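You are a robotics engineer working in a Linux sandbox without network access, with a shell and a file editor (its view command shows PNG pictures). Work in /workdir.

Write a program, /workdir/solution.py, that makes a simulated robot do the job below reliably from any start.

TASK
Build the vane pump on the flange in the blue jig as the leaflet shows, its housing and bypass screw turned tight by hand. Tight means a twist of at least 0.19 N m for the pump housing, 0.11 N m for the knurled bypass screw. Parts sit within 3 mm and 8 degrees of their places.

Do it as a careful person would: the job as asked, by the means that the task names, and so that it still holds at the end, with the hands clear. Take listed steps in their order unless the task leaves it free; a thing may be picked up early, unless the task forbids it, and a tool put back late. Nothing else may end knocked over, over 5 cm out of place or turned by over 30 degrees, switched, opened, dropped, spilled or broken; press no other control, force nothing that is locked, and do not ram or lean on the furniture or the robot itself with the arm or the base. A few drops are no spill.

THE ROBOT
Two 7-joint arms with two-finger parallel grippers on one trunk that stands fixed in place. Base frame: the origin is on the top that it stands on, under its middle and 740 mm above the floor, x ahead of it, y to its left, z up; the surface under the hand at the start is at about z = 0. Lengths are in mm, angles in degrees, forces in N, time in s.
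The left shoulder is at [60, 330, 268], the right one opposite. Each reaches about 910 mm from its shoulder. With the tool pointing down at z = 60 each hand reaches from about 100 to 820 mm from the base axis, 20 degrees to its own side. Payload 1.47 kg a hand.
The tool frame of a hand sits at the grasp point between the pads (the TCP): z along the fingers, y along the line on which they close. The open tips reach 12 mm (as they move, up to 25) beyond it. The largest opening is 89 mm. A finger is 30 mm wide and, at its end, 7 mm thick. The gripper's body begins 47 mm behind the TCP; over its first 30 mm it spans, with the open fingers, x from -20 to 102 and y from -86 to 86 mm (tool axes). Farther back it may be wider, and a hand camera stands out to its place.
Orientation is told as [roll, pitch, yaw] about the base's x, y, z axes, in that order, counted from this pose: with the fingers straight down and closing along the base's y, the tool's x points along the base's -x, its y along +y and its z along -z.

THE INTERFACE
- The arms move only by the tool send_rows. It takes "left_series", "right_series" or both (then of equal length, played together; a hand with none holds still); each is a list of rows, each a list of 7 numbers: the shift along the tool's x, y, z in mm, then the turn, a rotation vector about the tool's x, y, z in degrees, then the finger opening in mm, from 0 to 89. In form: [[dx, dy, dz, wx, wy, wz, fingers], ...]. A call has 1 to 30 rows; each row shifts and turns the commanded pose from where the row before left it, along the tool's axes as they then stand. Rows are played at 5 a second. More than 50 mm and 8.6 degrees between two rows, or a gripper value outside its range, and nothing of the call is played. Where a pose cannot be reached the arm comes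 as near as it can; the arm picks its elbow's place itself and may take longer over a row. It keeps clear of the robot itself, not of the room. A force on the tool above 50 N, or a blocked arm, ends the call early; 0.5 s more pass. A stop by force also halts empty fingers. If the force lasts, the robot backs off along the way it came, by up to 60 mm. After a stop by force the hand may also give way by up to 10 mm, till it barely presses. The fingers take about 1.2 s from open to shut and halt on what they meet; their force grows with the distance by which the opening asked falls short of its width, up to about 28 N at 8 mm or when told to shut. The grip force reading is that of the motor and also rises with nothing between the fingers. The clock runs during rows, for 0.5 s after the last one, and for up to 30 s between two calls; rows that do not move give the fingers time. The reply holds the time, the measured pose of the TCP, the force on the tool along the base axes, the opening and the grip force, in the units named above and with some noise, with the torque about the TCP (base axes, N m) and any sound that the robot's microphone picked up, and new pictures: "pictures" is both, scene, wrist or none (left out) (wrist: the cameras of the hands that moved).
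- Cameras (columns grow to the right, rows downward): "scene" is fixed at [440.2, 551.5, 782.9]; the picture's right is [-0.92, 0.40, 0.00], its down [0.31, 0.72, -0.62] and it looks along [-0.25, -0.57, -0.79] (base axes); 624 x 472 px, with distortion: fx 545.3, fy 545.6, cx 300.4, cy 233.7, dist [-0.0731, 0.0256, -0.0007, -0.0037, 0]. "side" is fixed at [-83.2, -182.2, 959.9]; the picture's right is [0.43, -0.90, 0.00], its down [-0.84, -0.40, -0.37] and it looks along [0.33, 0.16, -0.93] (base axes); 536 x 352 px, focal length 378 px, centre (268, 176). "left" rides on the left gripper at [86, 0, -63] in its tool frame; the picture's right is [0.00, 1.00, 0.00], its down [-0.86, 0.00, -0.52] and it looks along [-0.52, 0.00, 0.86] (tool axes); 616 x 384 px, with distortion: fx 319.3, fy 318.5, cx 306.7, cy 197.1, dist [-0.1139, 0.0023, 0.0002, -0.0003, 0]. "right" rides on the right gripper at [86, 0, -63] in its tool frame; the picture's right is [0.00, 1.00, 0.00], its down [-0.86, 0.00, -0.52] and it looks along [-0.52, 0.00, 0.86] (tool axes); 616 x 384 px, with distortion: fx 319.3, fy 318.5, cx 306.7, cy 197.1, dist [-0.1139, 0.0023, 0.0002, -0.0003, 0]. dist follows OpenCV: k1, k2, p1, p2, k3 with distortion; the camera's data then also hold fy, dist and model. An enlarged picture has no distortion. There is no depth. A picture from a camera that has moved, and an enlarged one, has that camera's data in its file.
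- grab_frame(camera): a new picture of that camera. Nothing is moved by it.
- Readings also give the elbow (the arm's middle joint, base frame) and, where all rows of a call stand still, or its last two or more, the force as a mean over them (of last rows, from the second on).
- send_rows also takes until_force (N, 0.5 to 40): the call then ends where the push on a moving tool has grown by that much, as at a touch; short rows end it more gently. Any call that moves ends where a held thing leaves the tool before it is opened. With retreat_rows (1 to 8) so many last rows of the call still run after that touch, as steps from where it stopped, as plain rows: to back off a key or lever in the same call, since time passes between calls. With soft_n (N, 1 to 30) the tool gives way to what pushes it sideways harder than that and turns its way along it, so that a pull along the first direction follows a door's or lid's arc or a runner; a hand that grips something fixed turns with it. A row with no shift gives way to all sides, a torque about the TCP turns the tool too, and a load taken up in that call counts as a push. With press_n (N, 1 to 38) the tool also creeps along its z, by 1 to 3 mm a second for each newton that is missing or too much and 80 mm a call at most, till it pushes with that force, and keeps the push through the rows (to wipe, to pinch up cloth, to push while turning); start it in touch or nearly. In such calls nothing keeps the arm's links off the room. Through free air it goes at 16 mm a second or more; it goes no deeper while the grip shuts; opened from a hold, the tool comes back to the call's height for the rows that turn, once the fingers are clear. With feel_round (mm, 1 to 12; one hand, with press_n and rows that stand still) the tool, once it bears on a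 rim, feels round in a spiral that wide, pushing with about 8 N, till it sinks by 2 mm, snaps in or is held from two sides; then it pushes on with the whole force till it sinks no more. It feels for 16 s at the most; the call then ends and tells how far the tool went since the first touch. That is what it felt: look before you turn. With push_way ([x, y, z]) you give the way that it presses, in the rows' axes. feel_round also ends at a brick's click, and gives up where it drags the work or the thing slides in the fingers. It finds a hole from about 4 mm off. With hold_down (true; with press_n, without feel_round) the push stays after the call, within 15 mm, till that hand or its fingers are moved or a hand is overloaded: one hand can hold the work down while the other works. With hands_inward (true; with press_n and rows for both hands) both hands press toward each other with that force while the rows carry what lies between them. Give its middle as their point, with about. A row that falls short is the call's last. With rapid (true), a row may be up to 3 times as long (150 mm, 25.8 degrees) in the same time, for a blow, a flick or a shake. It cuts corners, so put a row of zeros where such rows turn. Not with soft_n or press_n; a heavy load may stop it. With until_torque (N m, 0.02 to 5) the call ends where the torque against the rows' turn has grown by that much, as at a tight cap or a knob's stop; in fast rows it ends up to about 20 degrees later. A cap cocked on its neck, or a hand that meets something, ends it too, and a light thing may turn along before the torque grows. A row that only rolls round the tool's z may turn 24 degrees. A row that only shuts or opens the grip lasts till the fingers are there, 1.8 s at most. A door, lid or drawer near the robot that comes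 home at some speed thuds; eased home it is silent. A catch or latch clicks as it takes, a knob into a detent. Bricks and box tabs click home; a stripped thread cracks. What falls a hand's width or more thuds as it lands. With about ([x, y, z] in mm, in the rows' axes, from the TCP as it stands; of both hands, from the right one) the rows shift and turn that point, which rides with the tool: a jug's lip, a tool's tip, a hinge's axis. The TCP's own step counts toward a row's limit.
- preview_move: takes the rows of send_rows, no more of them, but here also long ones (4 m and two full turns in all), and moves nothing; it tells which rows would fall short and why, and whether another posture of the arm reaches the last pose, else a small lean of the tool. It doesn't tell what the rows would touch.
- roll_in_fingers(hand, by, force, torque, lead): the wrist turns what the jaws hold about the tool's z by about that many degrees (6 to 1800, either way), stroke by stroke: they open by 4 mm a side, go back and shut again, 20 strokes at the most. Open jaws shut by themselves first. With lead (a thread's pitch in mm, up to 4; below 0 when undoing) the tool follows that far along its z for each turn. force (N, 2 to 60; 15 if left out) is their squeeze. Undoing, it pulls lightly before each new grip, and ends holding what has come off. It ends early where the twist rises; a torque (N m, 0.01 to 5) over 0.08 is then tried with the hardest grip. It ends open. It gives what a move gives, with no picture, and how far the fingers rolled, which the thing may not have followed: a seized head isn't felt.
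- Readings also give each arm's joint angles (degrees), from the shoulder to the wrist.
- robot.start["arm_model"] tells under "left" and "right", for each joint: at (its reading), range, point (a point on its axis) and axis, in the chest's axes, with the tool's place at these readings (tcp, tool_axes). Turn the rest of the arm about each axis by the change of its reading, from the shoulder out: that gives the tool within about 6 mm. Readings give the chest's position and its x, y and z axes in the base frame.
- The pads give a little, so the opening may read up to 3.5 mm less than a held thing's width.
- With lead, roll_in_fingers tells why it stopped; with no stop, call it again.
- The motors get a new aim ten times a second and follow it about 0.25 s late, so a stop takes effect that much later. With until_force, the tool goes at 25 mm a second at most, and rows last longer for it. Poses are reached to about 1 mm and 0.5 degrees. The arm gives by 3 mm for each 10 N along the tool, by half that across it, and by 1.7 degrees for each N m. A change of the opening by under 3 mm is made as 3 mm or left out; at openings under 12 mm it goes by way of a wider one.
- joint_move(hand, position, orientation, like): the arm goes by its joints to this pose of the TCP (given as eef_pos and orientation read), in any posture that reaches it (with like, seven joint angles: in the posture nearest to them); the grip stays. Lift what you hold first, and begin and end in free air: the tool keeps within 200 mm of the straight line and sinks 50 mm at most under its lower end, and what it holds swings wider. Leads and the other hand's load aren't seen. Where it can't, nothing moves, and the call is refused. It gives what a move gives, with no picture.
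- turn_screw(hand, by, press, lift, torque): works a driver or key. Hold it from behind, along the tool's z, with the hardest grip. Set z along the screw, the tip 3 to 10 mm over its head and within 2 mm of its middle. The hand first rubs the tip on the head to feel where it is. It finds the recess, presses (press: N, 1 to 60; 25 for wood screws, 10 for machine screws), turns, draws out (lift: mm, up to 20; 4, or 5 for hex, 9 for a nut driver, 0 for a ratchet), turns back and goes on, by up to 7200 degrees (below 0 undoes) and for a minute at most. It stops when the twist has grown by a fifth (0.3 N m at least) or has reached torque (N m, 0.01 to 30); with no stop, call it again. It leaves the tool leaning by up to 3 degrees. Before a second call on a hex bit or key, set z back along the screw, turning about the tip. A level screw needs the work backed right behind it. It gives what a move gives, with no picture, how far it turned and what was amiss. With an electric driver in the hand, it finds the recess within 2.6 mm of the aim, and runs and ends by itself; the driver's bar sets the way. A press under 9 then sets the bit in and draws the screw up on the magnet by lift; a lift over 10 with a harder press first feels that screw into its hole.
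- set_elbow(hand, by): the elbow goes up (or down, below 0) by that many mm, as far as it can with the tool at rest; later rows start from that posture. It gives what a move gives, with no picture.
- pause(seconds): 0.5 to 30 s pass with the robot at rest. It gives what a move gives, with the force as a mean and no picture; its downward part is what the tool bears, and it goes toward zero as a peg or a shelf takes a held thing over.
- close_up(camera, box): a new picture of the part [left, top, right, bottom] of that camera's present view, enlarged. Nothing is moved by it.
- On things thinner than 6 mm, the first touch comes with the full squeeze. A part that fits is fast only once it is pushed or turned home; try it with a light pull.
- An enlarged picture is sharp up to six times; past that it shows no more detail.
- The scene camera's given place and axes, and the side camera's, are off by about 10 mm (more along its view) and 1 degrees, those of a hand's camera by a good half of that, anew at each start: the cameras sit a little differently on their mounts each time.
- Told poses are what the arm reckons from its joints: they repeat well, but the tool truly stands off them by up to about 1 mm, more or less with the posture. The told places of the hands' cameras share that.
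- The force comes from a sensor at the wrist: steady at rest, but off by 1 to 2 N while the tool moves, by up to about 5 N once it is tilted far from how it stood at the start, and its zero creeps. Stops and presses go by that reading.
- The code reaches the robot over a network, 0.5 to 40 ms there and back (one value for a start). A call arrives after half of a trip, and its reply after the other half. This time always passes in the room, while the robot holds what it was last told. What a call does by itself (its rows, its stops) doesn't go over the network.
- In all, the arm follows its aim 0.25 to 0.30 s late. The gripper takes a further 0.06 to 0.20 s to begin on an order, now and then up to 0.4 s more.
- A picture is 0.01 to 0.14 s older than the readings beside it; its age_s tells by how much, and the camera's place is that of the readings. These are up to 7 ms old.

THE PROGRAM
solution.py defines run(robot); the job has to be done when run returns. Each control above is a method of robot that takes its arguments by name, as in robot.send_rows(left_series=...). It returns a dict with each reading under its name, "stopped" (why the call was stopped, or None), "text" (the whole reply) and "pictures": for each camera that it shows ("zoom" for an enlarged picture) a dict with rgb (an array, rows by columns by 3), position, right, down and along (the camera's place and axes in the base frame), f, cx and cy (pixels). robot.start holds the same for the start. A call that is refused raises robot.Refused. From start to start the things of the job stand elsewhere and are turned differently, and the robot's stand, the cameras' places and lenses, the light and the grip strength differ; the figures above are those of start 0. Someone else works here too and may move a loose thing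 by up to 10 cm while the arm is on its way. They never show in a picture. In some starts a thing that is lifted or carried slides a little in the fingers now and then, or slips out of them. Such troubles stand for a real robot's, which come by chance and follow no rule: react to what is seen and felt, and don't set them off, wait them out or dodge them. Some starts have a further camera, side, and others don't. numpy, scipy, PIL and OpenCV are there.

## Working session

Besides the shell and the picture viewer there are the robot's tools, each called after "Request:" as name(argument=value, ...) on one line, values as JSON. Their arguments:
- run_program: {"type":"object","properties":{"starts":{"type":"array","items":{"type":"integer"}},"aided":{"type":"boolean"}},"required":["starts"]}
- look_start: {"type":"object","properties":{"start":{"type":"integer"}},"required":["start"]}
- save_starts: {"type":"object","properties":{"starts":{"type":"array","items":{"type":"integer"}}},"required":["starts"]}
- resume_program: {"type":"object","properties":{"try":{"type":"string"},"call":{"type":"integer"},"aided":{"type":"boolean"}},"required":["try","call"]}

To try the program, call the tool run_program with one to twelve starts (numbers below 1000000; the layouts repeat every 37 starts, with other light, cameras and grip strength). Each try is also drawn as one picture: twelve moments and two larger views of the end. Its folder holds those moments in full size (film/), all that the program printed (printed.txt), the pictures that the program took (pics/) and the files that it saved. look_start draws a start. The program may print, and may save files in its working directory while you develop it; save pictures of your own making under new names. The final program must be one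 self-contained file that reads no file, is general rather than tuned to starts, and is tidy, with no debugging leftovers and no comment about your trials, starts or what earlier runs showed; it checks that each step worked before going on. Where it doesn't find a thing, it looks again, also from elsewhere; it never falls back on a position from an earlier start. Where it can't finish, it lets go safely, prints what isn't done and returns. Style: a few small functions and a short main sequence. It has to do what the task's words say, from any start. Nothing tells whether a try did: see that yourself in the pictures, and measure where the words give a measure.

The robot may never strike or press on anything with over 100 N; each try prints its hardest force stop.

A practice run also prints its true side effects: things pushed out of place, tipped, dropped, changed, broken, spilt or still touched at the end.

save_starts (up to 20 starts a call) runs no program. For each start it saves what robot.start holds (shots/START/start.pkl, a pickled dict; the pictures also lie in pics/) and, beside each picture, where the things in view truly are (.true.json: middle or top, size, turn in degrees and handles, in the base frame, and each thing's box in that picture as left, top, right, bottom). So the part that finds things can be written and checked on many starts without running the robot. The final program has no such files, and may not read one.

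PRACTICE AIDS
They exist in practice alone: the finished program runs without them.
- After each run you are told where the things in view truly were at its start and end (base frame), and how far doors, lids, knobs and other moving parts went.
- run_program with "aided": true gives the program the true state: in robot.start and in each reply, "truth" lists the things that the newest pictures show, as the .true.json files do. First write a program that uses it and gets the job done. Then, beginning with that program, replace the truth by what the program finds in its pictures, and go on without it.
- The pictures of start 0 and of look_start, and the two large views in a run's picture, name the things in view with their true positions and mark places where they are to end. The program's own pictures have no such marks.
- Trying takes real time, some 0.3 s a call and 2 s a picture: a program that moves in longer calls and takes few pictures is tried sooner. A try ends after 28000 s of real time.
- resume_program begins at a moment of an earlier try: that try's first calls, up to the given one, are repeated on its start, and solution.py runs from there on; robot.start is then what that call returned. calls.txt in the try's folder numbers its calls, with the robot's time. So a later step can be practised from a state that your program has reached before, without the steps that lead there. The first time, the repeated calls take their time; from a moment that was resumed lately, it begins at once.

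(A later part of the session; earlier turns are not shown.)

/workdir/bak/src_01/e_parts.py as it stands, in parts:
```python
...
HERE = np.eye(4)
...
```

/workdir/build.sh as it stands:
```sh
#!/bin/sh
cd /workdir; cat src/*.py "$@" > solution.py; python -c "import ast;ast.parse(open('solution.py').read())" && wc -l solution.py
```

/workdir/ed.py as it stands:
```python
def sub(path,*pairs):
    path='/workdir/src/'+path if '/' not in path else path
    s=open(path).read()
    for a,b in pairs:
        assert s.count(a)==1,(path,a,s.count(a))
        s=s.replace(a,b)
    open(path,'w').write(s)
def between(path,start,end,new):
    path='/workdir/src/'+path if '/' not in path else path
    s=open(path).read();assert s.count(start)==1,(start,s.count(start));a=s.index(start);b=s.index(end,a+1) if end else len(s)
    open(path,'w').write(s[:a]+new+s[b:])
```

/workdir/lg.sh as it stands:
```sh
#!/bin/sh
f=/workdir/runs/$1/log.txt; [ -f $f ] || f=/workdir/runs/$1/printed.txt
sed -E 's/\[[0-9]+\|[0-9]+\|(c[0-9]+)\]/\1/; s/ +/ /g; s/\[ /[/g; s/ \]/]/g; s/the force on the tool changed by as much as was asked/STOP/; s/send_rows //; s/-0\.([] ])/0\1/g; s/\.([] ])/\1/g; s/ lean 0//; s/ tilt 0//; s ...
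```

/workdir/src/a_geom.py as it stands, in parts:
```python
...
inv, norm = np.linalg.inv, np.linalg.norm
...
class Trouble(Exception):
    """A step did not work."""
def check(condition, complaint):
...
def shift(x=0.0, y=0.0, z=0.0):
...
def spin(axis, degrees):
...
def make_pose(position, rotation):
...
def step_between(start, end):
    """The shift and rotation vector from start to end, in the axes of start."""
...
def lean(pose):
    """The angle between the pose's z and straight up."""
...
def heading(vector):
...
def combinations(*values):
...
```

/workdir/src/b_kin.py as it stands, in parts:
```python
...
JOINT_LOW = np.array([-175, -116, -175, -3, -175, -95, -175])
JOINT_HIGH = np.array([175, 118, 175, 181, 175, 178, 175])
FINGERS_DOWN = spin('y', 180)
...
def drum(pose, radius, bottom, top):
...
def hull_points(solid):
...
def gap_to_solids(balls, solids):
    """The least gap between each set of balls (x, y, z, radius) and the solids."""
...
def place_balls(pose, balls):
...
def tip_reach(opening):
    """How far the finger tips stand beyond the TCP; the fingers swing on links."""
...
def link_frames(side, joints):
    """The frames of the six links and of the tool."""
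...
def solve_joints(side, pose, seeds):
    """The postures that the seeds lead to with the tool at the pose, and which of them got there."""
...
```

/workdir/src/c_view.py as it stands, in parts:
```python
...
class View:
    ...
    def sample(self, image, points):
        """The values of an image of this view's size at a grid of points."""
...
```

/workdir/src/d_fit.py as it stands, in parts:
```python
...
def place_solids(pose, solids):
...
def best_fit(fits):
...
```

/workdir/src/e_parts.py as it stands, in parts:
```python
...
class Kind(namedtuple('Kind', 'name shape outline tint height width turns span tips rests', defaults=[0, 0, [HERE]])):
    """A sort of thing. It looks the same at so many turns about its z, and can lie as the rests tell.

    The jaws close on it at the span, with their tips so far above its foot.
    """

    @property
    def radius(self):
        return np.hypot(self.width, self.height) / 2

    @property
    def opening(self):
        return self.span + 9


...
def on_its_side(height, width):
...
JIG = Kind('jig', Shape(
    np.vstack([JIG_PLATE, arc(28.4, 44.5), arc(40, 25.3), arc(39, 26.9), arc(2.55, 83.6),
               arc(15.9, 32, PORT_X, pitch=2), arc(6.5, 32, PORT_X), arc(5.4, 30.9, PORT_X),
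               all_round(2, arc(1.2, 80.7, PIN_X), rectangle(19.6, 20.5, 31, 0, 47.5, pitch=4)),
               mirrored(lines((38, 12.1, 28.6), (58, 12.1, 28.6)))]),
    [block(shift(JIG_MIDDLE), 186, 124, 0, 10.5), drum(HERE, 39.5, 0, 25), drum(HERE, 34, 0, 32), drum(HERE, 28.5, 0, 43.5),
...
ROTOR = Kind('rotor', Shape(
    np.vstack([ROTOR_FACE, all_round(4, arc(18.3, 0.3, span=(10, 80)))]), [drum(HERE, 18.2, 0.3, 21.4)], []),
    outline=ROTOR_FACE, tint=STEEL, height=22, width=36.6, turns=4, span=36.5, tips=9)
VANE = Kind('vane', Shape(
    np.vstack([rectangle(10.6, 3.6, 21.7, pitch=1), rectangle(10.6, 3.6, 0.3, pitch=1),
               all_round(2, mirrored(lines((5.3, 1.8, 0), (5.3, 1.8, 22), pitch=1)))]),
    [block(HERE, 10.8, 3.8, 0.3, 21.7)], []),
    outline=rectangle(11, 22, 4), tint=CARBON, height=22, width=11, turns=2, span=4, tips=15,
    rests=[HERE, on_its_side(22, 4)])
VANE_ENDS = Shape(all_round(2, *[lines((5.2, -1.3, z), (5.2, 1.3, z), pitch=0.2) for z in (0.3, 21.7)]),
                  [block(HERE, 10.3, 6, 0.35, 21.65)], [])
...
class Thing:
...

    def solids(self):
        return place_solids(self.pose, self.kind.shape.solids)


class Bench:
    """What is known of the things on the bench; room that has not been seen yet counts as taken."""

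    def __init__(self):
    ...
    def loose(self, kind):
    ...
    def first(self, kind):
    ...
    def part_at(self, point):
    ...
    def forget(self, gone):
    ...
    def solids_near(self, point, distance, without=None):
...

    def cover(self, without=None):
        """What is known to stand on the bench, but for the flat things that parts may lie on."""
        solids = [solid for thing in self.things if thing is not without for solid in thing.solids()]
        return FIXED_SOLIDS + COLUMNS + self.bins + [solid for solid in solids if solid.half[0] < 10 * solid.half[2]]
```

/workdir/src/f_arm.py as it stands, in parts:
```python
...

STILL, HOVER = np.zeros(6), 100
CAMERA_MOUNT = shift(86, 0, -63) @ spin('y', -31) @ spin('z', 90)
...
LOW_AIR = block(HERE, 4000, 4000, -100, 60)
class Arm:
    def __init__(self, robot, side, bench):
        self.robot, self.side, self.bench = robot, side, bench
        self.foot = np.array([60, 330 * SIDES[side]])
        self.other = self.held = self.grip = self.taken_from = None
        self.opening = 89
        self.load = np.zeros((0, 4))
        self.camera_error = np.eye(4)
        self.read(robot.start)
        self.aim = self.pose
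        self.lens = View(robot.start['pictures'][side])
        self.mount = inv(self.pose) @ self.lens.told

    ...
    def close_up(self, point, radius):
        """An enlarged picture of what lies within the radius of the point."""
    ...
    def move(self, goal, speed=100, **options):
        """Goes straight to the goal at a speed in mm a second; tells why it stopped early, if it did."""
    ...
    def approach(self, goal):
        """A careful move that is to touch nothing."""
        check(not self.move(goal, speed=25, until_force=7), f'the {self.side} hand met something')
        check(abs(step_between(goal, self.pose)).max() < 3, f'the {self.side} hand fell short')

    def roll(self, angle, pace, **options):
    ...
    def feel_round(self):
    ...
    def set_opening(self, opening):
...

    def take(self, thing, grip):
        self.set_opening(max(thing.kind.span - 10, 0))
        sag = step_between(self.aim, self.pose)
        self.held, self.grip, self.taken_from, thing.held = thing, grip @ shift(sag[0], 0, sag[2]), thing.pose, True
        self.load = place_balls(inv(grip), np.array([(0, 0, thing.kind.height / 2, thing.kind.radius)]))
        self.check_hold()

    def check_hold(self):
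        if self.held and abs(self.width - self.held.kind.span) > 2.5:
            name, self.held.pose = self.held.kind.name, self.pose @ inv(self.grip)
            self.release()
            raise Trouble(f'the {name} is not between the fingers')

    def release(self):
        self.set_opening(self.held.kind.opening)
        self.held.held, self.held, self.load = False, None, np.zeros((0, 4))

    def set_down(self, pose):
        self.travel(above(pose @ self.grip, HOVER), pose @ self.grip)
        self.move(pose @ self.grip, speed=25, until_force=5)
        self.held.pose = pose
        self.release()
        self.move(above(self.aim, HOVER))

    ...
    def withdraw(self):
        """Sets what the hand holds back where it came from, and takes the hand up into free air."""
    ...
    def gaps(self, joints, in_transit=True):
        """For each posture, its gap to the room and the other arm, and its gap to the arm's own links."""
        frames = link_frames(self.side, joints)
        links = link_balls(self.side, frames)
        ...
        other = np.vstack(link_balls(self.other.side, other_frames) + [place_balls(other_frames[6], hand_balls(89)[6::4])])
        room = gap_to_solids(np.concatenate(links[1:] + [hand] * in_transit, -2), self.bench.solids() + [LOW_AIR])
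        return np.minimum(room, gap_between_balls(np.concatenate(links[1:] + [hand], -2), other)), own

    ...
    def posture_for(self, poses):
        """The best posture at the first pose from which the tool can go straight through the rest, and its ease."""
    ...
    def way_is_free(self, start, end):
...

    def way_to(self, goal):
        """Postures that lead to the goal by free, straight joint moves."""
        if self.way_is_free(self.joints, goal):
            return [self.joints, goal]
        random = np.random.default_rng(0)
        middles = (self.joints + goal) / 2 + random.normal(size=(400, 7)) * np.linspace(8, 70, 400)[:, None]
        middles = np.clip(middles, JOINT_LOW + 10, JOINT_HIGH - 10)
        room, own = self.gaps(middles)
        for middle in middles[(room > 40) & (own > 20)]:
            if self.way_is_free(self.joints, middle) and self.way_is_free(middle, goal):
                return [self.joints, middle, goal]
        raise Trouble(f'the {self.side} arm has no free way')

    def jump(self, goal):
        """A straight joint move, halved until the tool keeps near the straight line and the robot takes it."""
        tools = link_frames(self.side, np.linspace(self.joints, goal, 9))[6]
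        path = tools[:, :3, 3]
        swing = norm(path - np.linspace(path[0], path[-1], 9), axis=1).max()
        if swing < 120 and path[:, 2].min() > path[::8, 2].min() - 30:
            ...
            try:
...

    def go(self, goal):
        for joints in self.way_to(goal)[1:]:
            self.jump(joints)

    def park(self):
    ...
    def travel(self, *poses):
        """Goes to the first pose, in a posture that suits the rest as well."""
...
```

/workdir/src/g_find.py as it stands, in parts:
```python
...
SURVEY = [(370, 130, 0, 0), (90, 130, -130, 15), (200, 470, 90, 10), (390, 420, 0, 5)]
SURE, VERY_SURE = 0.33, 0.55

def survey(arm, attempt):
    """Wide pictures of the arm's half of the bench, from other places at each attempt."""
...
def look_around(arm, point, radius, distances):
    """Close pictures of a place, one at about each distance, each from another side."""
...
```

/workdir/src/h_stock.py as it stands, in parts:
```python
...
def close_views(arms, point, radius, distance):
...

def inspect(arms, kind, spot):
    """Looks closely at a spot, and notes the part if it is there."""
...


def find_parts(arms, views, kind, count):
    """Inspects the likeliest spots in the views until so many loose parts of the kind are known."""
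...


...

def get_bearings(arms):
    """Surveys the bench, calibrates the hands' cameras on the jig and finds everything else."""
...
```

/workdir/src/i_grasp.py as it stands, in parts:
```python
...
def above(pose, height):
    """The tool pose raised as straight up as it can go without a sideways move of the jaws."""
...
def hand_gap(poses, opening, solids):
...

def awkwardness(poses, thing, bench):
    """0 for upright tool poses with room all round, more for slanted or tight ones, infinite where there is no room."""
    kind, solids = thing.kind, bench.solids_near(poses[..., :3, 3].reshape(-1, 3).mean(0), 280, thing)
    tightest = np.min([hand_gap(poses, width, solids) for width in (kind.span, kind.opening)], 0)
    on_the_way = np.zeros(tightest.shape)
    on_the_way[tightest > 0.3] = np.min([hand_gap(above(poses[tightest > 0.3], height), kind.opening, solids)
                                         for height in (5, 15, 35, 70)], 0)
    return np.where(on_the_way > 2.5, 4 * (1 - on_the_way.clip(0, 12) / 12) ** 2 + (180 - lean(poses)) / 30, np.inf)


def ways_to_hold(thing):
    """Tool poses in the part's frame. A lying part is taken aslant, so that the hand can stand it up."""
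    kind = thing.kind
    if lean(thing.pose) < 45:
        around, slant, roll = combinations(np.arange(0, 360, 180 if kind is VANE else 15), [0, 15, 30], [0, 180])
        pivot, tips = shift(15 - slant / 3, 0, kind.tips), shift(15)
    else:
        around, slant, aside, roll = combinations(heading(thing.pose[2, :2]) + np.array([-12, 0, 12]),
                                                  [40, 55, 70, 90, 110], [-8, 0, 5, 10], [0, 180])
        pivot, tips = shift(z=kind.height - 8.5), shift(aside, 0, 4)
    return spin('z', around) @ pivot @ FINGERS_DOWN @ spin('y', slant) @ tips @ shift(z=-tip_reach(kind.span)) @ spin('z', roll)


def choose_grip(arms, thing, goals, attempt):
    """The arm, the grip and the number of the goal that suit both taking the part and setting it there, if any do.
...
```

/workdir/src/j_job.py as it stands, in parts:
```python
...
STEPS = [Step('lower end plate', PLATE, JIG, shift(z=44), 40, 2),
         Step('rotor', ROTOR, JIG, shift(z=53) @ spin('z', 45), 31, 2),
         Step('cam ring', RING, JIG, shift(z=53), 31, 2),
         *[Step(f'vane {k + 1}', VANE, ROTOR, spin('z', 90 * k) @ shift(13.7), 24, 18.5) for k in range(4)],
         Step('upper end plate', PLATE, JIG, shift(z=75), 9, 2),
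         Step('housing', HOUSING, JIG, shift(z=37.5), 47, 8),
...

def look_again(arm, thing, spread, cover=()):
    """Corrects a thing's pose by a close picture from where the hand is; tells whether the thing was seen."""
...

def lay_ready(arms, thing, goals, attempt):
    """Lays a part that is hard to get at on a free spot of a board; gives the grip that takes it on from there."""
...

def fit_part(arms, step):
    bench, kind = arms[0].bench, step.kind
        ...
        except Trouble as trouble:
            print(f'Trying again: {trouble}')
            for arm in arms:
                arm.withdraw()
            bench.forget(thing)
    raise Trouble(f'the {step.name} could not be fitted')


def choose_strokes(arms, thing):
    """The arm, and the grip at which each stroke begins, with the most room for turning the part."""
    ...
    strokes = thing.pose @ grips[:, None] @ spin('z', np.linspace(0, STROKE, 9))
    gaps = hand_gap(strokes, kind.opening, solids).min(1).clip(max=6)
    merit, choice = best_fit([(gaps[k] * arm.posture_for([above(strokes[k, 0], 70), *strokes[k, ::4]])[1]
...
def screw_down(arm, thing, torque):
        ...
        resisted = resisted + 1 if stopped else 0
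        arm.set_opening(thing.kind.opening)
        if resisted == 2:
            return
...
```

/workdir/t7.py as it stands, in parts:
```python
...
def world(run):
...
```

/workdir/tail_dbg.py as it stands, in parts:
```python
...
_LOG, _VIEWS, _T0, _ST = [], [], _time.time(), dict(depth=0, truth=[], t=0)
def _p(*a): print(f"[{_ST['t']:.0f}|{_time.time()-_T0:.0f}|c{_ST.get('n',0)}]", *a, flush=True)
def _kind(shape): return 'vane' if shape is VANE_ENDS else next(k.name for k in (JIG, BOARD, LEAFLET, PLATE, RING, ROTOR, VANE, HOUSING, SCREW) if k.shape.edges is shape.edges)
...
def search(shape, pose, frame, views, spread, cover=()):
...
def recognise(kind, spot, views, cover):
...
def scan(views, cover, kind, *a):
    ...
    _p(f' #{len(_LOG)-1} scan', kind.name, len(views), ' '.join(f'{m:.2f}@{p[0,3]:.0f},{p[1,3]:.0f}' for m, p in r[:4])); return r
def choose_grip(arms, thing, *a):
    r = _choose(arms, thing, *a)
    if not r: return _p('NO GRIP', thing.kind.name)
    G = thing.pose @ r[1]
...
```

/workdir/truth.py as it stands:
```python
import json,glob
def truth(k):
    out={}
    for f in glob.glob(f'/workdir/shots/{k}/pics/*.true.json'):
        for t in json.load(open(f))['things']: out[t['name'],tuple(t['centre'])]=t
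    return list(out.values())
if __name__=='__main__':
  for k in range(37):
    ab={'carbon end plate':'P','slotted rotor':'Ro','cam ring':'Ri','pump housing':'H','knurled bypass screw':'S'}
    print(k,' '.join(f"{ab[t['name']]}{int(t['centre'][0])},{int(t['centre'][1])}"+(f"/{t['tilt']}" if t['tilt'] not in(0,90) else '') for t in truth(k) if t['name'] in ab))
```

```bash
cd /workdir; python - <<'E'
from ed import *
sub('/workdir/tail_dbg.py',
("def _p(*a): print(f\"[{_ST['t']:.0f}|{_time.time()-_T0:.0f}|c{_ST.get('n',0)}]\", *a, flush=True)",
 "_F, _print = open('log.txt', 'w'), print\ndef _p(*a): _print(f\"[{_ST['t']:.0f}|{_time.time()-_T0:.0f}|c{_ST.get('n',0)}]\", *a, file=_F, flush=True)\ndef print(text):\n    _p('>>>', text)\n    if not text.startswith('Trying'): _print(text)"),
("if not r: return _p('NO GRIP', thing.kind.name)", "if not r: return None"))
E
./lg.sh 024_start7 | grep -n -i -E "vane|Trying" | cut -c1-200 | head -40
```

```text
26:Trying again: the end plate is not between the fingers
30:Trying again: the end plate is not between the fingers
54:c173 GRIP vane right slant 0 yaw 171
55:c175 #40 search vane 0.44 [0.7 -0.9 0 0 0 0.3] [296.3 -160.9 19] err [0.3 0.1 0] true [0.4 -1 0]
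56:c182 #41 search vane 0.46 [-0.1 -0.1 0.7 0 0 0] [310.1 19.7 133.6] err [1.1 -0.3 0.6] tilt 1 true [0.9 0.5 0.1]
57:c182 #42 search vane 0.48 [0 0 0.6 0 0 0] [310 19.7 133.5] err [1 -0.3 0.5] tilt 1 true [0.9 0.5 0.1]
60:c188 #44 search vane 0.36 [-0.2 -0.1 2.8 0 0 0.4] [310.4 19.3 66.8] err [1.4 -0.7 2.8] yaw -1 true [-1.6 0.6 0]
61:Trying again: the vane 1 is not on its seat
62:c188 GRIP vane right slant 0 yaw -9
63:c190 #45 search vane 0.53 [0.7 -0.5 0 0 0 1.1] [290 -200 19] err [0 0 0] yaw 1 true [0.7 -0.5 0]
64:c197 #46 search vane 0.33 [-0.1 0 0 0 0 0] [310.7 19.3 133.1] err [0.7 -0.7 0.1] tilt 3 true [0.9 -0.1 -0.1]
65:c197 #47 search vane 0.33 [-0.3 -0.1 0.2 0 0 0] [310.8 19.1 133.3] err [0.8 -0.9 0.3] tilt 3 true [0.9 -0.1 -0.1]
69:c204 #49 search vane 0.27 [-0.1 0 1 0 0 0] [311.1 23.8 125.6] err [1.1 -0.2 -0.4] tilt 2 true [0.8 0.7 1.4]
70:c204 #50 search vane 0.24 [-0.3 0.1 1.2 0 0 0] [311.2 23.6 125.8] err [1.2 -0.4 -0.2] tilt 2 true [0.8 0.7 1.4]
74:c211 #52 search vane 0.29 [-0.1 0 2.6 0 0 0] [310.2 22.9 129] err [1.2 -0.1 1] tilt 2 true [0.8 0.8 1.6]
75:c211 #53 search vane 0.06 [0.3 -0.1 -4.9 0 0 0] [310 23.1 121.5] err [1 0.1 -6.5] tilt 2 true [0.8 0.8 1.6]
79:Trying again: the vane 1 does not go in
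81:c221 GRIP vane right slant 0 yaw -9
82:c223 #55 search vane 0.55 [0.6 -0.8 0 0 0 1.3] [283.5 -239.8 19] err [-0.5 0.2 0] yaw 1 true [1.1 -1 0]
83:c230 #56 search vane 0.49 [-0.1 0 -0.2 0 0 0] [309.7 21.4 132.8] err [0.7 -0.6 -0.2] true [-1 -0.1 0]
84:c230 #57 search vane 0.19 [0.2 -0.1 -7.9 0 0 0] [309.9 21.2 125.1] err [0.9 -0.8 -7.9] true [-1 -0.1 0]
88:c237 #59 search vane 0.54 [0 0 1.4 0 0 0] [306.7 21 126.2] err [0.7 -1 0.2] tilt 1 true [-1.3 0.2 1.2]
89:c237 #60 search vane 0.45 [0 0 -9.1 0 0 0] [306.7 21 115.7] err [0.7 -1 -10.3] tilt 1 true [-1.3 0.2 1.2]
93:c244 #62 search vane 0.48 [-0.1 0 0.7 0 0 0] [309.2 16.2 125.2] err [0.2 -0.8 0.2] true [-0.8 0.4 0.5]
94:c244 #63 search vane 0.27 [-0.2 0 -8.1 0 0 0] [309.1 16.3 116.4] err [0.1 -0.7 -8.6] true [-0.8 0.4 0.5]
98:Trying again: the vane 1 does not go in
100:c254 GRIP vane right slant 0 yaw 171
101:c257 #65 search vane 0.43 [0.5 -1.2 0 0 0 0.3] [277 -279.7 19] err [-1 -0.7 0] true [1.4 -0.5 0]
104:c267 #66 search vane 0.27 [-0.1 0 -1.9 0 0 0] [309.4 18.8 131] err [1.4 -1.2 0] tilt 1 true [1.7 0.1 -1.9]
105:c267 #67 search vane 0.29 [-0.3 0 -1.7 0 0 0] [309.5 18.6 131.2] err [1.5 -1.4 0.2] tilt 1 true [1.7 0.1 -1.9]
109:c274 #69 search vane 0.39 [0.1 0 2.7 0 0 0] [311.1 24.8 129.6] err [1.1 -0.2 0.6] tilt 2 true [1 0.7 2.1]
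110:c274 #70 search vane 0.40 [0.3 0 2.5 0 0 0] [310.9 24.9 129.4] err [0.9 -0.1 0.4] tilt 2 true [1 0.7 2.1]
112:Trying again: the right hand fell short
115:c290 #72 scan vane 2 0.76@246,-71 0.63@354,-242 0.58@345,-268 0.50@438,-150
116:c294 #73 recognise vane 2 [246 -71 8] 0.29 [243.9 -70.3 1.6] lean 90 err [-65.1 -91.3 -62.4] yaw 45
117:c298 #74 recognise vane 2 [354 -242 0] 0.34 [352.3 -252.9 4.4] lean 90 err [71.3 -13.9 -16.6] tilt 22
118:c298 NO GRIP vane
119:c298 NO GRIP vane
120:c298 NO GRIP vane
121:c298 NO GRIP vane
```

```bash
cd /workdir; sed -n 22,40p runs/024_start7/printed.txt | cut -c1-220; sed -n 118,140p runs/024_start7/calls.txt | cut -c1-170
```

```text
[256|314|c92]  #20 recognise bypass screw 2 [ 354.  -270.5    0. ] 0.47 [ 347.6 -255.3   19.9] lean 90 err [-0.4 -0.3 -0.1] yaw -0 tilt 90
[256|314|c92] GRIP end plate left slant 0 yaw -177
[275|327|c95]  #21 search end plate 0.76 [-0.  -0.2  0.  -0.   0.  -0. ] [501.7 296.1   4.5] lean 0 err [ 0.7 -0.9 -0.5] yaw -0 tilt 0 true [-0.7  0.7  0.5]
[289|338|c101]    joint_move {} [429.5 161.5 276.7] F [-0.6  0.3 -0.4] Mz -0.03 yaw 63.7 w 46.7 the held thing left the tool 
Trying again: the end plate is not between the fingers
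[291|340|c102] GRIP end plate left slant 0 yaw -21
[293|343|c104]  #22 search end plate 0.73 [-0.1 -0.4  0.  -0.  -0.  -0. ] [428.9  32.4   4.7] lean 0 err [ 0.9 -1.6 -0.3] yaw 0 tilt 0 true [-1.1  1.2  0.3]
[307|353|c110]    joint_move {} [376.4  32.7 262.7] F [-0.5  0.  -0.3] Mz 0.0 yaw 102.9 w 46.7 the held thing left the tool 
Trying again: the end plate is not between the fingers
[312|360|c115]  #23 scan end plate 2 1.24@418,28 1.23@424,170 0.56@352,-71 0.51@249,-70
[318|367|c119]  #24 recognise end plate 2 [418.5  28.    0. ] 0.80 [417.7  27.5   4.5] lean 0 err [ 0.7 -0.5 -0.5] yaw -0 tilt 0
[318|368|c119] GRIP end plate left slant 0 yaw -140
[322|371|c121]  #25 search end plate 0.74 [ 0.1 -0.3  0.  -0.   0.   0. ] [417.9  27.2   4.5] lean 0 err [ 0.9 -0.8 -0.5] yaw -0 tilt 0 true [-0.7  0.5  0.5]
[337|385|c129]  #26 search end plate 0.73 [-1.   0.1  0.3  0.   0.  -0.2] [301.1  28.5 133.2] lean 0 err [ 0.1 -0.5  0.2] yaw -0 tilt 0 true [-0.6 -0.1  0.1]
[337|385|c129]  #27 search end plate 0.73 [-1.2  0.1  0.5 -0.   0.3 -0.1] [301.2  28.3 133.4] lean 0 err [ 0.2 -0.7  0.4] yaw -0 tilt 0 true [-0.6 -0.1  0.1]
[337|386|c130]  #28 search jig 0.56 [-0.4 -0.3 -0.   0.  -0.   0. ] [300.6  28.7  42. ] lean 0 
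[345|396|c132]    send_rows {'until_force': 12} [300.6  29.5  68.2] F [-1.8  2.   4.7] Mz -0.02 yaw 120.1 w 57.3 None 
[348|400|c135]  #29 search end plate 0.73 [0.7 0.5 0.2 0.  0.  0.2] [301.3  29.2  48.7] lean 0 err [ 0.3 -0.8 -0.3] yaw 0 tilt 0 true [0.4 1.3 0.5]
[348|400|c135] GRIP rotor right slant 0 yaw 121
118 318.4 s joint_move
119 318.5 s close_up
120 322.5 s joint_move
121 322.5 s close_up
122 324.1 s send_rows
123 327.0 s send_rows
124 329.8 s send_rows
125 331.3 s send_rows
126 333.1 s send_rows
127 335.0 s joint_move
128 336.7 s joint_move
129 336.7 s close_up
130 336.9 s close_up
131 340.1 s send_rows
132 344.8 s send_rows
133 346.8 s send_rows
134 348.1 s send_rows
135 348.1 s close_up
136 351.1 s joint_move
137 353.7 s joint_move
138 356.7 s joint_move
139 359.3 s joint_move
140 361.1 s joint_move
```

```bash
cd /workdir; grep -c "log.txt" tail_dbg.py; python - <<'E'
from ed import *
sub('e_parts.py',
("""
    @property
    def opening(self):
        return self.span + 9
""",""),
("rests=[HERE, on_its_side(22, 4)])","rests=[HERE, on_its_side(22, 4), on_its_side(22, 11) @ spin('z', 90)])"),
("""    def solids(self):
        return place_solids(self.pose, self.kind.shape.solids)
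""","""    def solids(self):
        return place_solids(self.pose, self.kind.shape.solids)

    def span(self):
        \"\"\"Its size between the jaws: a vane that lies on its face is taken by its edges.\"\"\"
        return self.kind.width if abs(self.pose[2, 1]) > 0.7 else self.kind.span
"""),
("""    def cover(self, without=None):""","""    def floor_under(self, point, radius):
        \"\"\"The height at which a ball that falls from the point first meets something.\"\"\"
        heights = np.arange(0, 100, 2)
        balls = place_balls(shift(*point[:2], heights), np.array([[0, 0, radius, radius]]))
        return heights[gap_to_solids(balls, self.solids()) < 1].max()

    def cover(self, without=None):"""))
sub('f_arm.py',
("STILL, HOVER = np.zeros(6), 100","STILL, HOVER, PLAY = np.zeros(6), 100, 9"),
("self.other = self.held = self.grip = self.taken_from = None","self.other = self.held = self.grip = self.span = self.taken_from = None"),
("""        \"\"\"A careful move that is to touch nothing.\"\"\"
        check(not self.move(goal, speed=25, until_force=7), f'the {self.side} hand met something')
        check(abs(step_between(goal, self.pose)).max() < 3, f'the {self.side} hand fell short')
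""","""        \"\"\"A careful move that is to touch nothing on its way.\"\"\"
        self.move(goal, speed=25, until_force=7)
        check(abs(step_between(goal, self.pose)).max() < 3, f'the {self.side} hand was held up')
"""),
("""        room = gap_to_solids(np.concatenate(links[1:] + [hand] * in_transit, -2), self.bench.solids() + [LOW_AIR])""",
 """        room = gap_to_solids(np.concatenate(links[1:] + [hand] * in_transit, -2), self.bench.solids() + [LOW_AIR] * in_transit)"""))
between('f_arm.py',"    def take(self","    def set_down(self",'''    def take(self, thing, grip):
        self.span = thing.span()
        self.set_opening(max(self.span - 12, 0))
        sag = step_between(thing.pose @ grip, self.pose)
        self.held, self.grip, self.taken_from, thing.held = thing, grip @ shift(sag[0], 0, sag[2]), thing.pose, True
        hull = hull_points(drum(inv(grip), thing.kind.width / 2, 0, thing.kind.height))[::3]
        self.load = np.c_[hull, np.zeros(len(hull))]
        self.check_hold()

    def check_hold(self):
        if self.held and abs(self.width - self.span) > 2.5:
            name, self.held.pose = self.held.kind.name, self.pose @ inv(self.grip)
            self.release()
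            raise Trouble(f'the {name} is not between the fingers')

    def release(self):
        self.set_opening(self.span + PLAY)
        self.held.held, self.held, self.load = False, None, np.zeros((0, 4))

''')
between('f_arm.py',"    def way_to(self","    def jump(self",'''    def way_to(self, goal):
        """Postures that lead to the goal by free, straight joint moves; a load is carried low."""
        if not self.held and self.way_is_free(self.joints, goal):
            return [goal]
        halfway = (self.joints + goal) / 2
        tools = link_frames(self.side, np.array([self.joints, halfway, goal]))[6]
        between = make_pose(tools[::2, :3, 3].mean(0), tools[1, :3, :3])
        low = [solve_joints(self.side, shift(z=lift) @ between, halfway)[0] for lift in (0, 30, 60, 100)]
        detours = halfway + np.random.default_rng(0).normal(size=(400, 7)) * np.linspace(0, 70, 400)[:, None]
        middles = np.vstack([*low, np.clip(detours, JOINT_LOW + 10, JOINT_HIGH - 10)])
        room, own = self.gaps(middles)
        for middle in middles[(room > 25) & (own > 20)]:
            if self.way_is_free(self.joints, middle) and self.way_is_free(middle, goal):
                return [middle, goal]
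        check(self.way_is_free(self.joints, goal), f'the {self.side} arm has no free way')
        return [goal]

''')
sub('f_arm.py',("self.way_to(goal)[1:]","self.way_to(goal)"))
sub('g_find.py',("SURE, VERY_SURE = 0.33, 0.55","FAINT, SURE, VERY_SURE = 0.22, 0.33, 0.55"))
between('h_stock.py',"def inspect(","def get_bearings(",'''def looks_like_carbon(view, point):
    tones = view.sample(cv2.blur(view.tones, (5, 5)), point[None, None])[0, 0]
    return np.ptp(tones) < 0.2 and tones.mean() < 4.8


def inspect(arms, kind, spot):
    """Looks closely at a spot; if the part is there, notes it as the next of its kind to be taken."""
    bench = arms[0].bench
    spot = make_pose([*spot[:2, 3], bench.floor_under(spot[:3, 3], kind.width / 4)], spot[:3, :3])
    views = close_views(arms, (spot @ shift(z=kind.height / 3))[:3, 3], kind.radius + 20, 210)
    score, pose = recognise(kind, spot, views, bench.cover())
    thing = Thing(kind, pose)
    found = (score > SURE and not bench.part_at(thing.middle())
             and (kind is not VANE or all(looks_like_carbon(view, (pose @ shift(z=15))[:3, 3]) for view in views)))
    if found:
        bench.things.insert(0, thing)
    return found


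def find_parts(arms, kind, spots, count=1):
    """Inspects the first spots until so many parts of the kind are found."""
    for merit, spot in spots[:8]:
        if count and merit > 0.35 and inspect(arms, kind, spot):
            count -= 1


def find_again(arms, thing):
    """Looks for a part under the place where it was last, then round about."""
    bench, last = arms[0].bench, shift(*thing.middle()[:2])
    bench.forget(thing)
    if not inspect(arms, thing.kind, last):
        spots = scan(close_views(arms, last[:3, 3], 200, 320), bench.cover(), thing.kind)
        find_parts(arms, thing.kind, sorted(spots, key=lambda found: norm((found[1] - last)[:2, 3]) / 400 - found[0]))


def next_part(arms, kind, attempt):
    """A loose part of the kind; if none is known, the whole bench is searched."""
    bench = arms[0].bench
    if not bench.loose(kind):
        find_parts(arms, kind, scan([view for arm in arms for view in survey(arm, attempt + 1)], bench.cover(), kind))
    check(bench.loose(kind), f'no {kind.name} is to be seen')
    return bench.loose(kind)[0]


''')
sub('h_stock.py',("find_parts(arms, views, kind, count)","find_parts(arms, kind, scan(views, bench.cover() + bench.first(JIG).solids(), kind), count)"))
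between('i_grasp.py',"def awkwardness(","def choose_grip(",'''def awkwardness(poses, thing, bench):
    """0 for upright tool poses with room all round, more for slanted or tight ones, infinite where there is no room."""
    span, solids = thing.span(), bench.solids_near(poses[..., :3, 3].reshape(-1, 3).mean(0), 280, thing)
    fits = np.min([hand_gap(shift(z=1) @ poses, width, solids) for width in (span, span + PLAY)], 0) > 0.3
    room = np.zeros(fits.shape)
    room[fits] = np.min([hand_gap(above(poses[fits], height), span + PLAY, solids) for height in (5, 15, 35, 70)], 0)
    return np.where(room > 2.5, 4 * (1 - room.clip(0, 12) / 12) ** 2 + (180 - lean(poses)) / 30, np.inf)


def ways_to_hold(thing):
    """Tool poses in the part's frame. A lying part is taken so that the hand can stand it up."""
    kind = thing.kind
    if lean(thing.pose) < 45:
        around, slant, roll = combinations(np.arange(0, 360, 180 if kind is VANE else 15), [0, 15, 30], [0, 180])
        pivot, tips = shift(15 - slant / 3, 0, kind.tips), shift(15)
    else:
        uppermost = heading(thing.pose[2, :2])
        sides = [90 * round(uppermost / 90)] if kind is VANE else [uppermost - 12, uppermost, uppermost + 12]
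        around, slant, aside, roll = combinations(sides, [40, 55, 70, 90, 110], [-8, 0, 5, 10], [0, 180])
        pivot, tips = shift(z=kind.tips + 5), shift(aside, 0, min(4, kind.span / 3))
    return spin('z', around) @ pivot @ FINGERS_DOWN @ spin('y', slant) @ tips @ shift(z=-tip_reach(thing.span())) @ spin('z', roll)


''')
between('j_job.py',"def look_again(","def lay_ready(",'''def look_again(arm, thing, spread, enough=SURE):
    """Corrects a thing's pose by a close picture from where the hand is; tells whether the thing was seen."""
    view = arm.close_up(thing.middle(), min(thing.kind.radius + 8, 70))
    score, pose = search(thing.kind.shape, thing.pose, shift(*thing.middle()), [view], spread, arm.bench.cover(thing))
    if score > enough:
        thing.pose = pose
    return score > enough


def look_at_base(arm, base):
    """Corrects the pose of the jig or the rotor, unless the camera looks too flatly to tell."""
    if lean(arm.pose @ CAMERA_MOUNT) > 125 or base.kind is ROTOR:
        look_again(arm, base, (4, 4, 0, 0, 0, 8 if base.kind is ROTOR else 1))


def look_in_hand(arm):
    """Corrects the grip: between the pads a part can slide, tip and roll."""
    kind = arm.held.kind
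    arm.held.pose = arm.pose @ inv(arm.grip)
    view = arm.close_up(arm.held.middle(), kind.radius + 6)
    axis, across = arm.held.pose[:3, 2], arm.pose[:3, 1]
    frame = make_pose(arm.held.middle(), np.c_[np.cross(across, axis), across, axis])
    shape = VANE_ENDS if arm.span == VANE.span else kind.shape
    sideways, roll = (0.1, 0) if kind is VANE else (3, 8)
    steady = search(shape, arm.held.pose, frame, [view], (sideways, sideways / 2, 4, 0, roll / 8, roll))
    slid = search(shape, arm.held.pose, frame, [view], (3 * sideways, sideways / 2, 10, 0, 2.5 * roll, 2 * roll))
    score, pose = best_fit([steady, (slid[0] - 0.06, slid[1])])
    check(score > 0.2, f'the {kind.name} is not to be seen in the hand')
    arm.held.pose, arm.grip = pose, inv(pose) @ arm.pose


def pick(arm, thing, grip):
    arm.travel(above(thing.pose @ grip, HOVER), thing.pose @ grip)
    check(look_again(arm, thing, (6, 6, 0, 0, 0, 8), FAINT), f'the {thing.kind.name} is no longer where it was')
    arm.set_opening(thing.span() + PLAY)
    arm.approach(above(thing.pose @ grip, 50))
    arm.approach(thing.pose @ grip)
    arm.take(thing, grip)
    arm.move(above(arm.aim, HOVER))


def insert(arm, base, seat, step):
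    """Lowers the held part onto its seat, lets go once it is deep enough and draws back to where the seat can be seen."""
    def goal(height):
        return shift(z=height) @ base.pose @ seat @ arm.grip

    def height():
        return arm.pose[2, 3] - goal(0)[2, 3]

    back = shift(z=1.2 * (lean(goal(0)) - 180))
    arm.travel(goal(step.entry + 45) @ back, goal(step.entry + 45), goal(step.drop))
    for _ in range(3):
        look_in_hand(arm)
        look_at_base(arm, base)
        arm.approach(goal(step.entry + 25))
        arm.approach(goal(step.entry + 5))
        arm.move(goal(step.drop - 3), speed=12, until_force=12)
        if height() > step.drop:
            arm.feel_round()
            arm.move(shift(z=step.drop - 3 - height()) @ arm.aim, speed=12, until_force=12)
        if height() <= step.drop:
            arm.release()
        arm.move(shift(z=step.entry + 45 - height()) @ arm.aim)
        arm.move(arm.aim @ back)
        if not arm.held:
            return
    raise Trouble(f'the {step.name} does not go in')


def slot_is_filled(arm, vane):
    """An empty slot is as black as anything in the picture; the top of a vane is a lit grey."""
    view = arm.close_up(vane.middle(), VANE.radius + 8)
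    tone = cv2.blur(view.tones[..., 1], (5, 5))
    return view.sample(tone, (vane.pose @ shift(z=VANE.height))[None, None, :3, 3])[0, 0] > np.percentile(tone, 2) + 0.45


def is_seated(arm, thing, step):
    """Looks from where the hand is whether the part sits on its seat, and if so notes it as fitted."""
    base, last = arm.bench.first(step.base), thing.pose
    thing.pose = base.pose @ step.seat
    look_at_base(arm, base)
    seat = thing.pose = base.pose @ step.seat
    if thing.kind is VANE:
        thing.fitted = slot_is_filled(arm, thing)
    else:
        thing.fitted = look_again(arm, thing, (1, 1, 15, 0, 0, 20)) and abs((seat - thing.pose)[2, 3]) < 3
    thing.pose = shift(z=(seat - thing.pose)[2, 3]) @ thing.pose if thing.fitted else last
    return thing.fitted


def is_seated_after_all(arms, thing, step):
    """Looks from other places whether a part that left the fingers over its seat sits on it."""
    seat = Thing(thing.kind, arms[0].bench.first(step.base).pose @ step.seat).middle()
    return norm((thing.middle() - seat)[:2]) < 15 and any(
        look_around(arm, seat, 20, [200]) and is_seated(arm, thing, step) for arm in arms)


''')
between('j_job.py',"def fit_part(","def choose_strokes(",'''def start_over(arms, trouble):
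    print(f'Trying again: {trouble}')
    for arm in arms:
        arm.withdraw()


def fit_part(arms, step):
    base = arms[0].bench.first(step.base)
    seats = step.seat @ spin('z', np.arange(0, 360, 360 / step.kind.turns))
    for attempt in range(8):
        thing = None
        try:
            thing = next_part(arms, step.kind, attempt)
            goals = shift(z=step.drop) @ base.pose @ seats
            arm, grip, choice = choose_grip(arms, thing, goals, attempt) or lay_ready(arms, thing, goals, attempt)
            pick(arm, thing, grip)
            insert(arm, base, seats[choice], step)
            check(is_seated(arm, thing, step), f'the {step.name} is not seen on its seat')
            return thing
        except Trouble as trouble:
            start_over(arms, trouble)
        if thing and is_seated_after_all(arms, thing, step):
            return thing
        if thing:
            find_again(arms, thing)
    raise Trouble(f'the {step.name} could not be fitted')


''')
sub('j_job.py',("hand_gap(strokes, kind.opening, solids)","hand_gap(strokes, kind.span + PLAY, solids)"),
("""        arm.set_opening(thing.kind.opening)
        if resisted""","""        arm.set_opening(thing.kind.span + PLAY)
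        if resisted"""),
("""            arm.set_opening(thing.kind.opening)
            arm.approach(above(start""","""            arm.set_opening(thing.kind.span + PLAY)
            arm.approach(above(start"""),
("""            print(f'Trying again: {trouble}')
            for arm in arms:
                arm.withdraw()
    raise Trouble(f'the {thing.kind.name} could not be tightened')""","""            start_over(arms, trouble)
    raise Trouble(f'the {thing.kind.name} could not be tightened')"""),
("""    for arm in arms:
        arm.park()
""","""    for arm in arms:
        with suppress(Trouble):
            arm.park()
"""))
sub('f_arm.py',("""            name, self.held.pose = self.held.kind.name, self.pose @ inv(self.grip)
            self.release()""","""            name = self.held.kind.name
            self.release()"""),
("""        self.set_opening(self.span + PLAY)
        self.held.held,""","""        self.held.pose = self.pose @ inv(self.grip)
        self.set_opening(self.span + PLAY)
        self.held.held,"""),
("""        self.held.pose = pose
        self.release()""","""        self.release()"""))
E
grep -n "opening" src/j_job.py src/i_grasp.py src/h_stock.py; cat t7.py; ./lg.sh 024_start9 | tail -32 | cut -c1-190
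```

```text
1
src/j_job.py:54:    arm.set_opening(thing.span() + PLAY)
src/j_job.py:180:        arm.set_opening(thing.kind.span - 10)
src/j_job.py:184:        arm.set_opening(thing.kind.span + PLAY)
src/j_job.py:201:            arm.set_opening(thing.kind.span + PLAY)
src/i_grasp.py:11:def hand_gap(poses, opening, solids):
src/i_grasp.py:12:    return gap_to_solids(place_balls(poses, hand_balls(opening)), solids)
src/h_stock.py:53:    labels, _ = ndimage.label(ndimage.binary_dilation(ndimage.binary_opening(tints[..., 2] > 0.25), iterations=4))
from dev import *
from truth import truth
import json
def world(run):
    b=Bench();robot=FakeRobot(run);arms=[Arm(robot,s,b) for s in SIDES];arms[0].other,arms[1].other=arms[::-1]
    v=View(robot.start['pictures']['scene']);m,spot=scan([v],[],JIG,[0])[0];c=(spot@shift(JIG_MIDDLE))[:2,3];c={0:(250,13),15:(300,-5),10:(300,-60),17:(300,-25)}.get(run,c)
    b.things.append(Thing(JIG,shift(c[0],c[1]+17.4)@spin('z',-90),True))
    T=truth(run)
    for t in T:
        c=t['centre']
        if t['name']=='leaflet': b.things.append(Thing(LEAFLET,shift(*c[:2])@spin('z',t['yaw']+90)))
        if t['name']=='kitting board':
            P=shift(*c[:2])@spin('z',t['yaw']+90);b.things.append(Thing(BOARD,P))
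            if c[2]>10: b.things+=[Thing(RACK,P)]+[Thing(VANE,p) for p in P@POCKETS]
        for K in (PLATE,RING,ROTOR,HOUSING,SCREW):
            if t['name'].endswith(K.name): b.things.append(Thing(K,shift(*t['centre'][:2],8*(t['centre'][2]-(12 if K is SCREW else K.height/2)>2))@spin('z',t['yaw'])@K.rests[0]))
    return b,arms
def pick(arm,thing,g): out.append(f'RELAY t{180-lean(g):.0f}')
def sd(s,p): thing.pose=p
Arm.set_down=sd;import dev;dev.pick=pick
if __name__=='__main__':
  for run in eval(sys.argv[1]):
    b,arms=world(run);out=[]
    for step in STEPS:
        if not b.loose(step.kind): continue
        t0=time.time();thing=b.loose(step.kind)[0];seats=b.first(step.base).pose@step.seat@spin('z',np.arange(0,360,360/step.kind.turns))
        try:
            goals=shift(z=step.drop)@seats;arm,g,s=choose_grip(arms,thing,goals,0) or lay_ready(arms,thing,goals,0);e=arm.posture_for([above(thing.pose@g,100),thing.pose@g])[1]
            gap=hand_gap(above(thing.pose@g,5),step.kind.opening,b.solids(thing)+COLUMNS)
            if e<.4 or gap<5 or step.kind is SCREW: out.append(f'{step.name[-5:]}:{arm.side[0]},t{180-lean(g):.0f},e{e:.1f},g{gap:.0f},{time.time()-t0:.0f}s')
        except Trouble as e: out.append(f'{step.name}:FAIL');s=0
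        thing.pose,thing.fitted=seats[s],True
    print(run,b.first(JIG).pose[:2,3].round(),*out,flush=True)
c311 #69 recognise bypass screw 2 [484.5 -365 8] 0.42 [486.1 -366.8 12.4] lean 90 err [-1.9 0.2 0.4] tilt 90
c311 GRIP bypass screw right slant 40 yaw -166
c314 #70 search bypass screw 0.30 [1.3 -0.5 0 0 0 0] [487.4 -367.3 12.4] lean 90 err [-0.6 -0.3 0.4] tilt 90 true [1.9 -0.2 -0.4]
Trying again: the bypass screw is no longer where it was
c320 #71 scan bypass screw 2 0.66@486,-371 0.60@345,-118 0.55@669,-570 0.48@345,-166
c324 #72 recognise bypass screw 2 [486 -371 8] 0.43 [486.3 -366.9 12.7] lean 90 err [-1.7 0.1 0.7] tilt 90
c324 GRIP bypass screw right slant 40 yaw -166
c327 #73 search bypass screw 0.31 [1.1 -0.4 0 0 0 0] [487.4 -367.3 12.7] lean 90 err [-0.6 -0.3 0.7] tilt 90 true [1.7 -0.1 -0.7]
Trying again: the bypass screw is no longer where it was
c333 #74 scan bypass screw 2 0.63@484,-365 0.59@345,-118 0.55@669,-570 0.48@348,-348
c337 #75 recognise bypass screw 2 [484.5 -365 8] 0.42 [486 -367 11.8] lean 90 err [-2 0 -0.2] tilt 90
c337 GRIP bypass screw right slant 40 yaw -166
c340 #76 search bypass screw 0.30 [1.3 -0.1 0 0 0 0] [487.4 -367.1 11.8] lean 90 err [-0.6 -0.1 -0.2] tilt 90 true [2 0 0.2]
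Trying again: the bypass screw is no longer where it was
c346 #77 scan bypass screw 2 0.62@486,-371 0.58@352,-122 0.55@666,-562 0.51@348,-348
c350 #78 recognise bypass screw 2 [486 -371 8] 0.45 [486 -366.9 12.6] lean 90 err [-2 0.1 0.6] tilt 90
c350 GRIP bypass screw right slant 55 yaw -166
c353 #79 search bypass screw 0.34 [1.4 -0.2 0 0 0 0.1] [487.5 -367.1 12.6] lean 90 err [-0.5 -0.1 0.6] tilt 90 true [2 -0.1 -0.6]
c359 refused joint_move it found no way there; nothing moved
c362 #80 search bypass screw 0.51 [1.9 1 1.5 0 0 0.7] [298.2 -92.1 93.2] err [-1.8 0.9 1.2] yaw 3 true [0.1 -0.1 0.3]
c362 #81 search bypass screw 0.50 [1.6 1 1.5 0 -0.3 6.3] [298.3 -92.3 93.2] err [-1.7 0.7 1.2] yaw 8 true [0.1 -0.1 0.3]
c363 #82 search jig 0.48 [-2.6 3.9 0 0 0 -0.3] [296.3 -16.7 42] 
c365 {'until_force': 12} [307.9 -106.2 63.8] F [-0.1 0.3 -1.2] Mz 0.05 yaw 119.2 w 24.3 STOP 
c366 {'feel_round': 3} [308.1 -106.7 58.3] F [0.5 0.6 -0.2] Mz 0.06 yaw 120.4 w 24.0 it sank and bears again, or is held from two sides 
c367 {'until_force': 12} [308.1 -106.7 58.3] F [0.2 0.6 -0.3] Mz 0.06 yaw 120.4 w 24.0 None 
c370 #83 search bypass screw 0.46 [0.5 -0.3 0.5 0 0 8] [296.7 -88.9 39.8] err [-3.3 3.1 0.8] yaw -6 true [3.7 -3.3 -0.3]
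c375 #84 search bypass screw 0.66 [2.1 -3 0 0 0 -9.7] [298.8 -91.9 39.3] err [-1.2 0.1 0.3] yaw 14 true [3.3 -3.1 -0.3]
c448 {'until_torque': 0.17} [298.7 -92.3 65.8] F [-1.9 -0.8 0.5] Mz -0.08 yaw 33.1 w 24.0 the torque grew by the amount asked 
c452 {'until_torque': 0.17} [299.4 -92 65.8] F [0 -1.3 -0.4] Mz -0.16 yaw 127.2 w 23.7 the torque grew by the amount asked 
c455 #85 search bypass screw 0.66 [0.3 -0.4 -5 0 0 -6] [299.1 -92.3 34.3] err [-0.9 -0.3 1.3] yaw 3 true [1.2 -0.1 -6.3]
The pump is built.
c459 END
```

```bash
cd /workdir; sed -i 's/step.kind.opening/step.kind.span+PLAY/' t7.py; cat > t10.py <<'E'
from t7 import *
import t7
rng=np.random.default_rng(1)
for run in eval(sys.argv[1]):
    b,arms=world(run);out=t7.out=[]
    for step in STEPS[:3]:
        if not b.loose(step.kind): b.things.append(Thing(step.kind,HERE))
        th=b.loose(step.kind)[0];th.pose,th.fitted=b.first(JIG).pose@step.seat,True
    for step in STEPS[3:7]:
        th=t7.thing=b.loose(VANE)[0];seats=b.first(ROTOR).pose@step.seat@spin('z',[0,180])
        while True:
            p=th.pose[:2,3]+(seats[0,:2,3]-th.pose[:2,3])*rng.uniform(0,.8)+rng.normal(size=2)*15
            f=b.floor_under(p,3)
            P=shift(*p,{0:0,8:8,10:10.5}.get(f,f))@spin('z',rng.uniform(0,360))@VANE.rests[1]
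            if f<11 and b.floor_under(p,25)==f: break
        th.pose=P;t0=time.time();goals=shift(z=step.drop)@seats
        try:
            arm,g,s=choose_grip(arms,th,goals,0) or lay_ready(arms,th,goals,0);G=goals[s]@g
            e=arm.posture_for([shift(z=50)@G@shift(z=-108),shift(z=50)@G,G])[1]
            out.append(f'{p.round()}f{f}:{arm.side[0]},t{180-lean(g):.0f},dir{heading(G[:3,2]):.0f},e{e:.1f},{time.time()-t0:.0f}s')
        except Trouble as e: out.append(f'{p.round()}f{f}:FAIL,{time.time()-t0:.0f}s')
        th.pose,th.fitted=seats[0],True
    print(run,b.first(JIG).pose[:2,3].round(),*out,flush=True)
E
./build.sh tail_dbg.py; (timeout 400 python t10.py "[0,1,2,3]" & timeout 400 python t10.py "[5,6,7,8]"; wait)
```

```text
1413 solution.py
0 [250.  30.] [ 201. -127.]f0:l,t90,dir45,e0.1,0s [ 197. -110.]f0:FAIL,4s RELAY t90 [ 224. -158.]f8:l,t90,dir-135,e0.7,0s [208. -67.]f10:r,t90,dir-45,e0.0,0s
5 [303.  67.] [260. -37.]f10:r,t70,dir45,e0.1,1s [262.   6.]f10:FAIL,4s [241.  13.]f10:l,t90,dir-135,e0.4,0s [282. -41.]f10:r,t70,dir135,e1.0,0s
6 [300.  30.] [242. -81.]f10:l,t90,dir45,e0.0,0s RELAY t90 [262. -76.]f10:r,t90,dir135,e0.4,1s RELAY t90 [264. -68.]f10:l,t90,dir45,e0.1,0s [259. -83.]f10:r,t90,dir135,e0.9,0s
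7 [306.  27.] [ 292. -104.]f0:FAIL,3s [ 292. -105.]f0:FAIL,4s [265. -86.]f10:l,t90,dir-135,e0.7,0s [258. -61.]f10:FAIL,4s
8 [294.  87.] RELAY t90 [251.  14.]f10:l,t90,dir45,e0.2,0s [258. -15.]f10:FAIL,3s [234. -10.]f10:r,t70,dir45,e0.6,0s [ 170. -209.]f8:FAIL,3sTraceback (most recent call last):
  File "/workdir/t10.py", line 10, in <module>
    th=t7.thing=b.loose(VANE)[0];seats=b.first(ROTOR).pose@step.seat@spin('z',[0,180])
                ~~~~~~~~~~~~~^^^
IndexError: list index out of range
```

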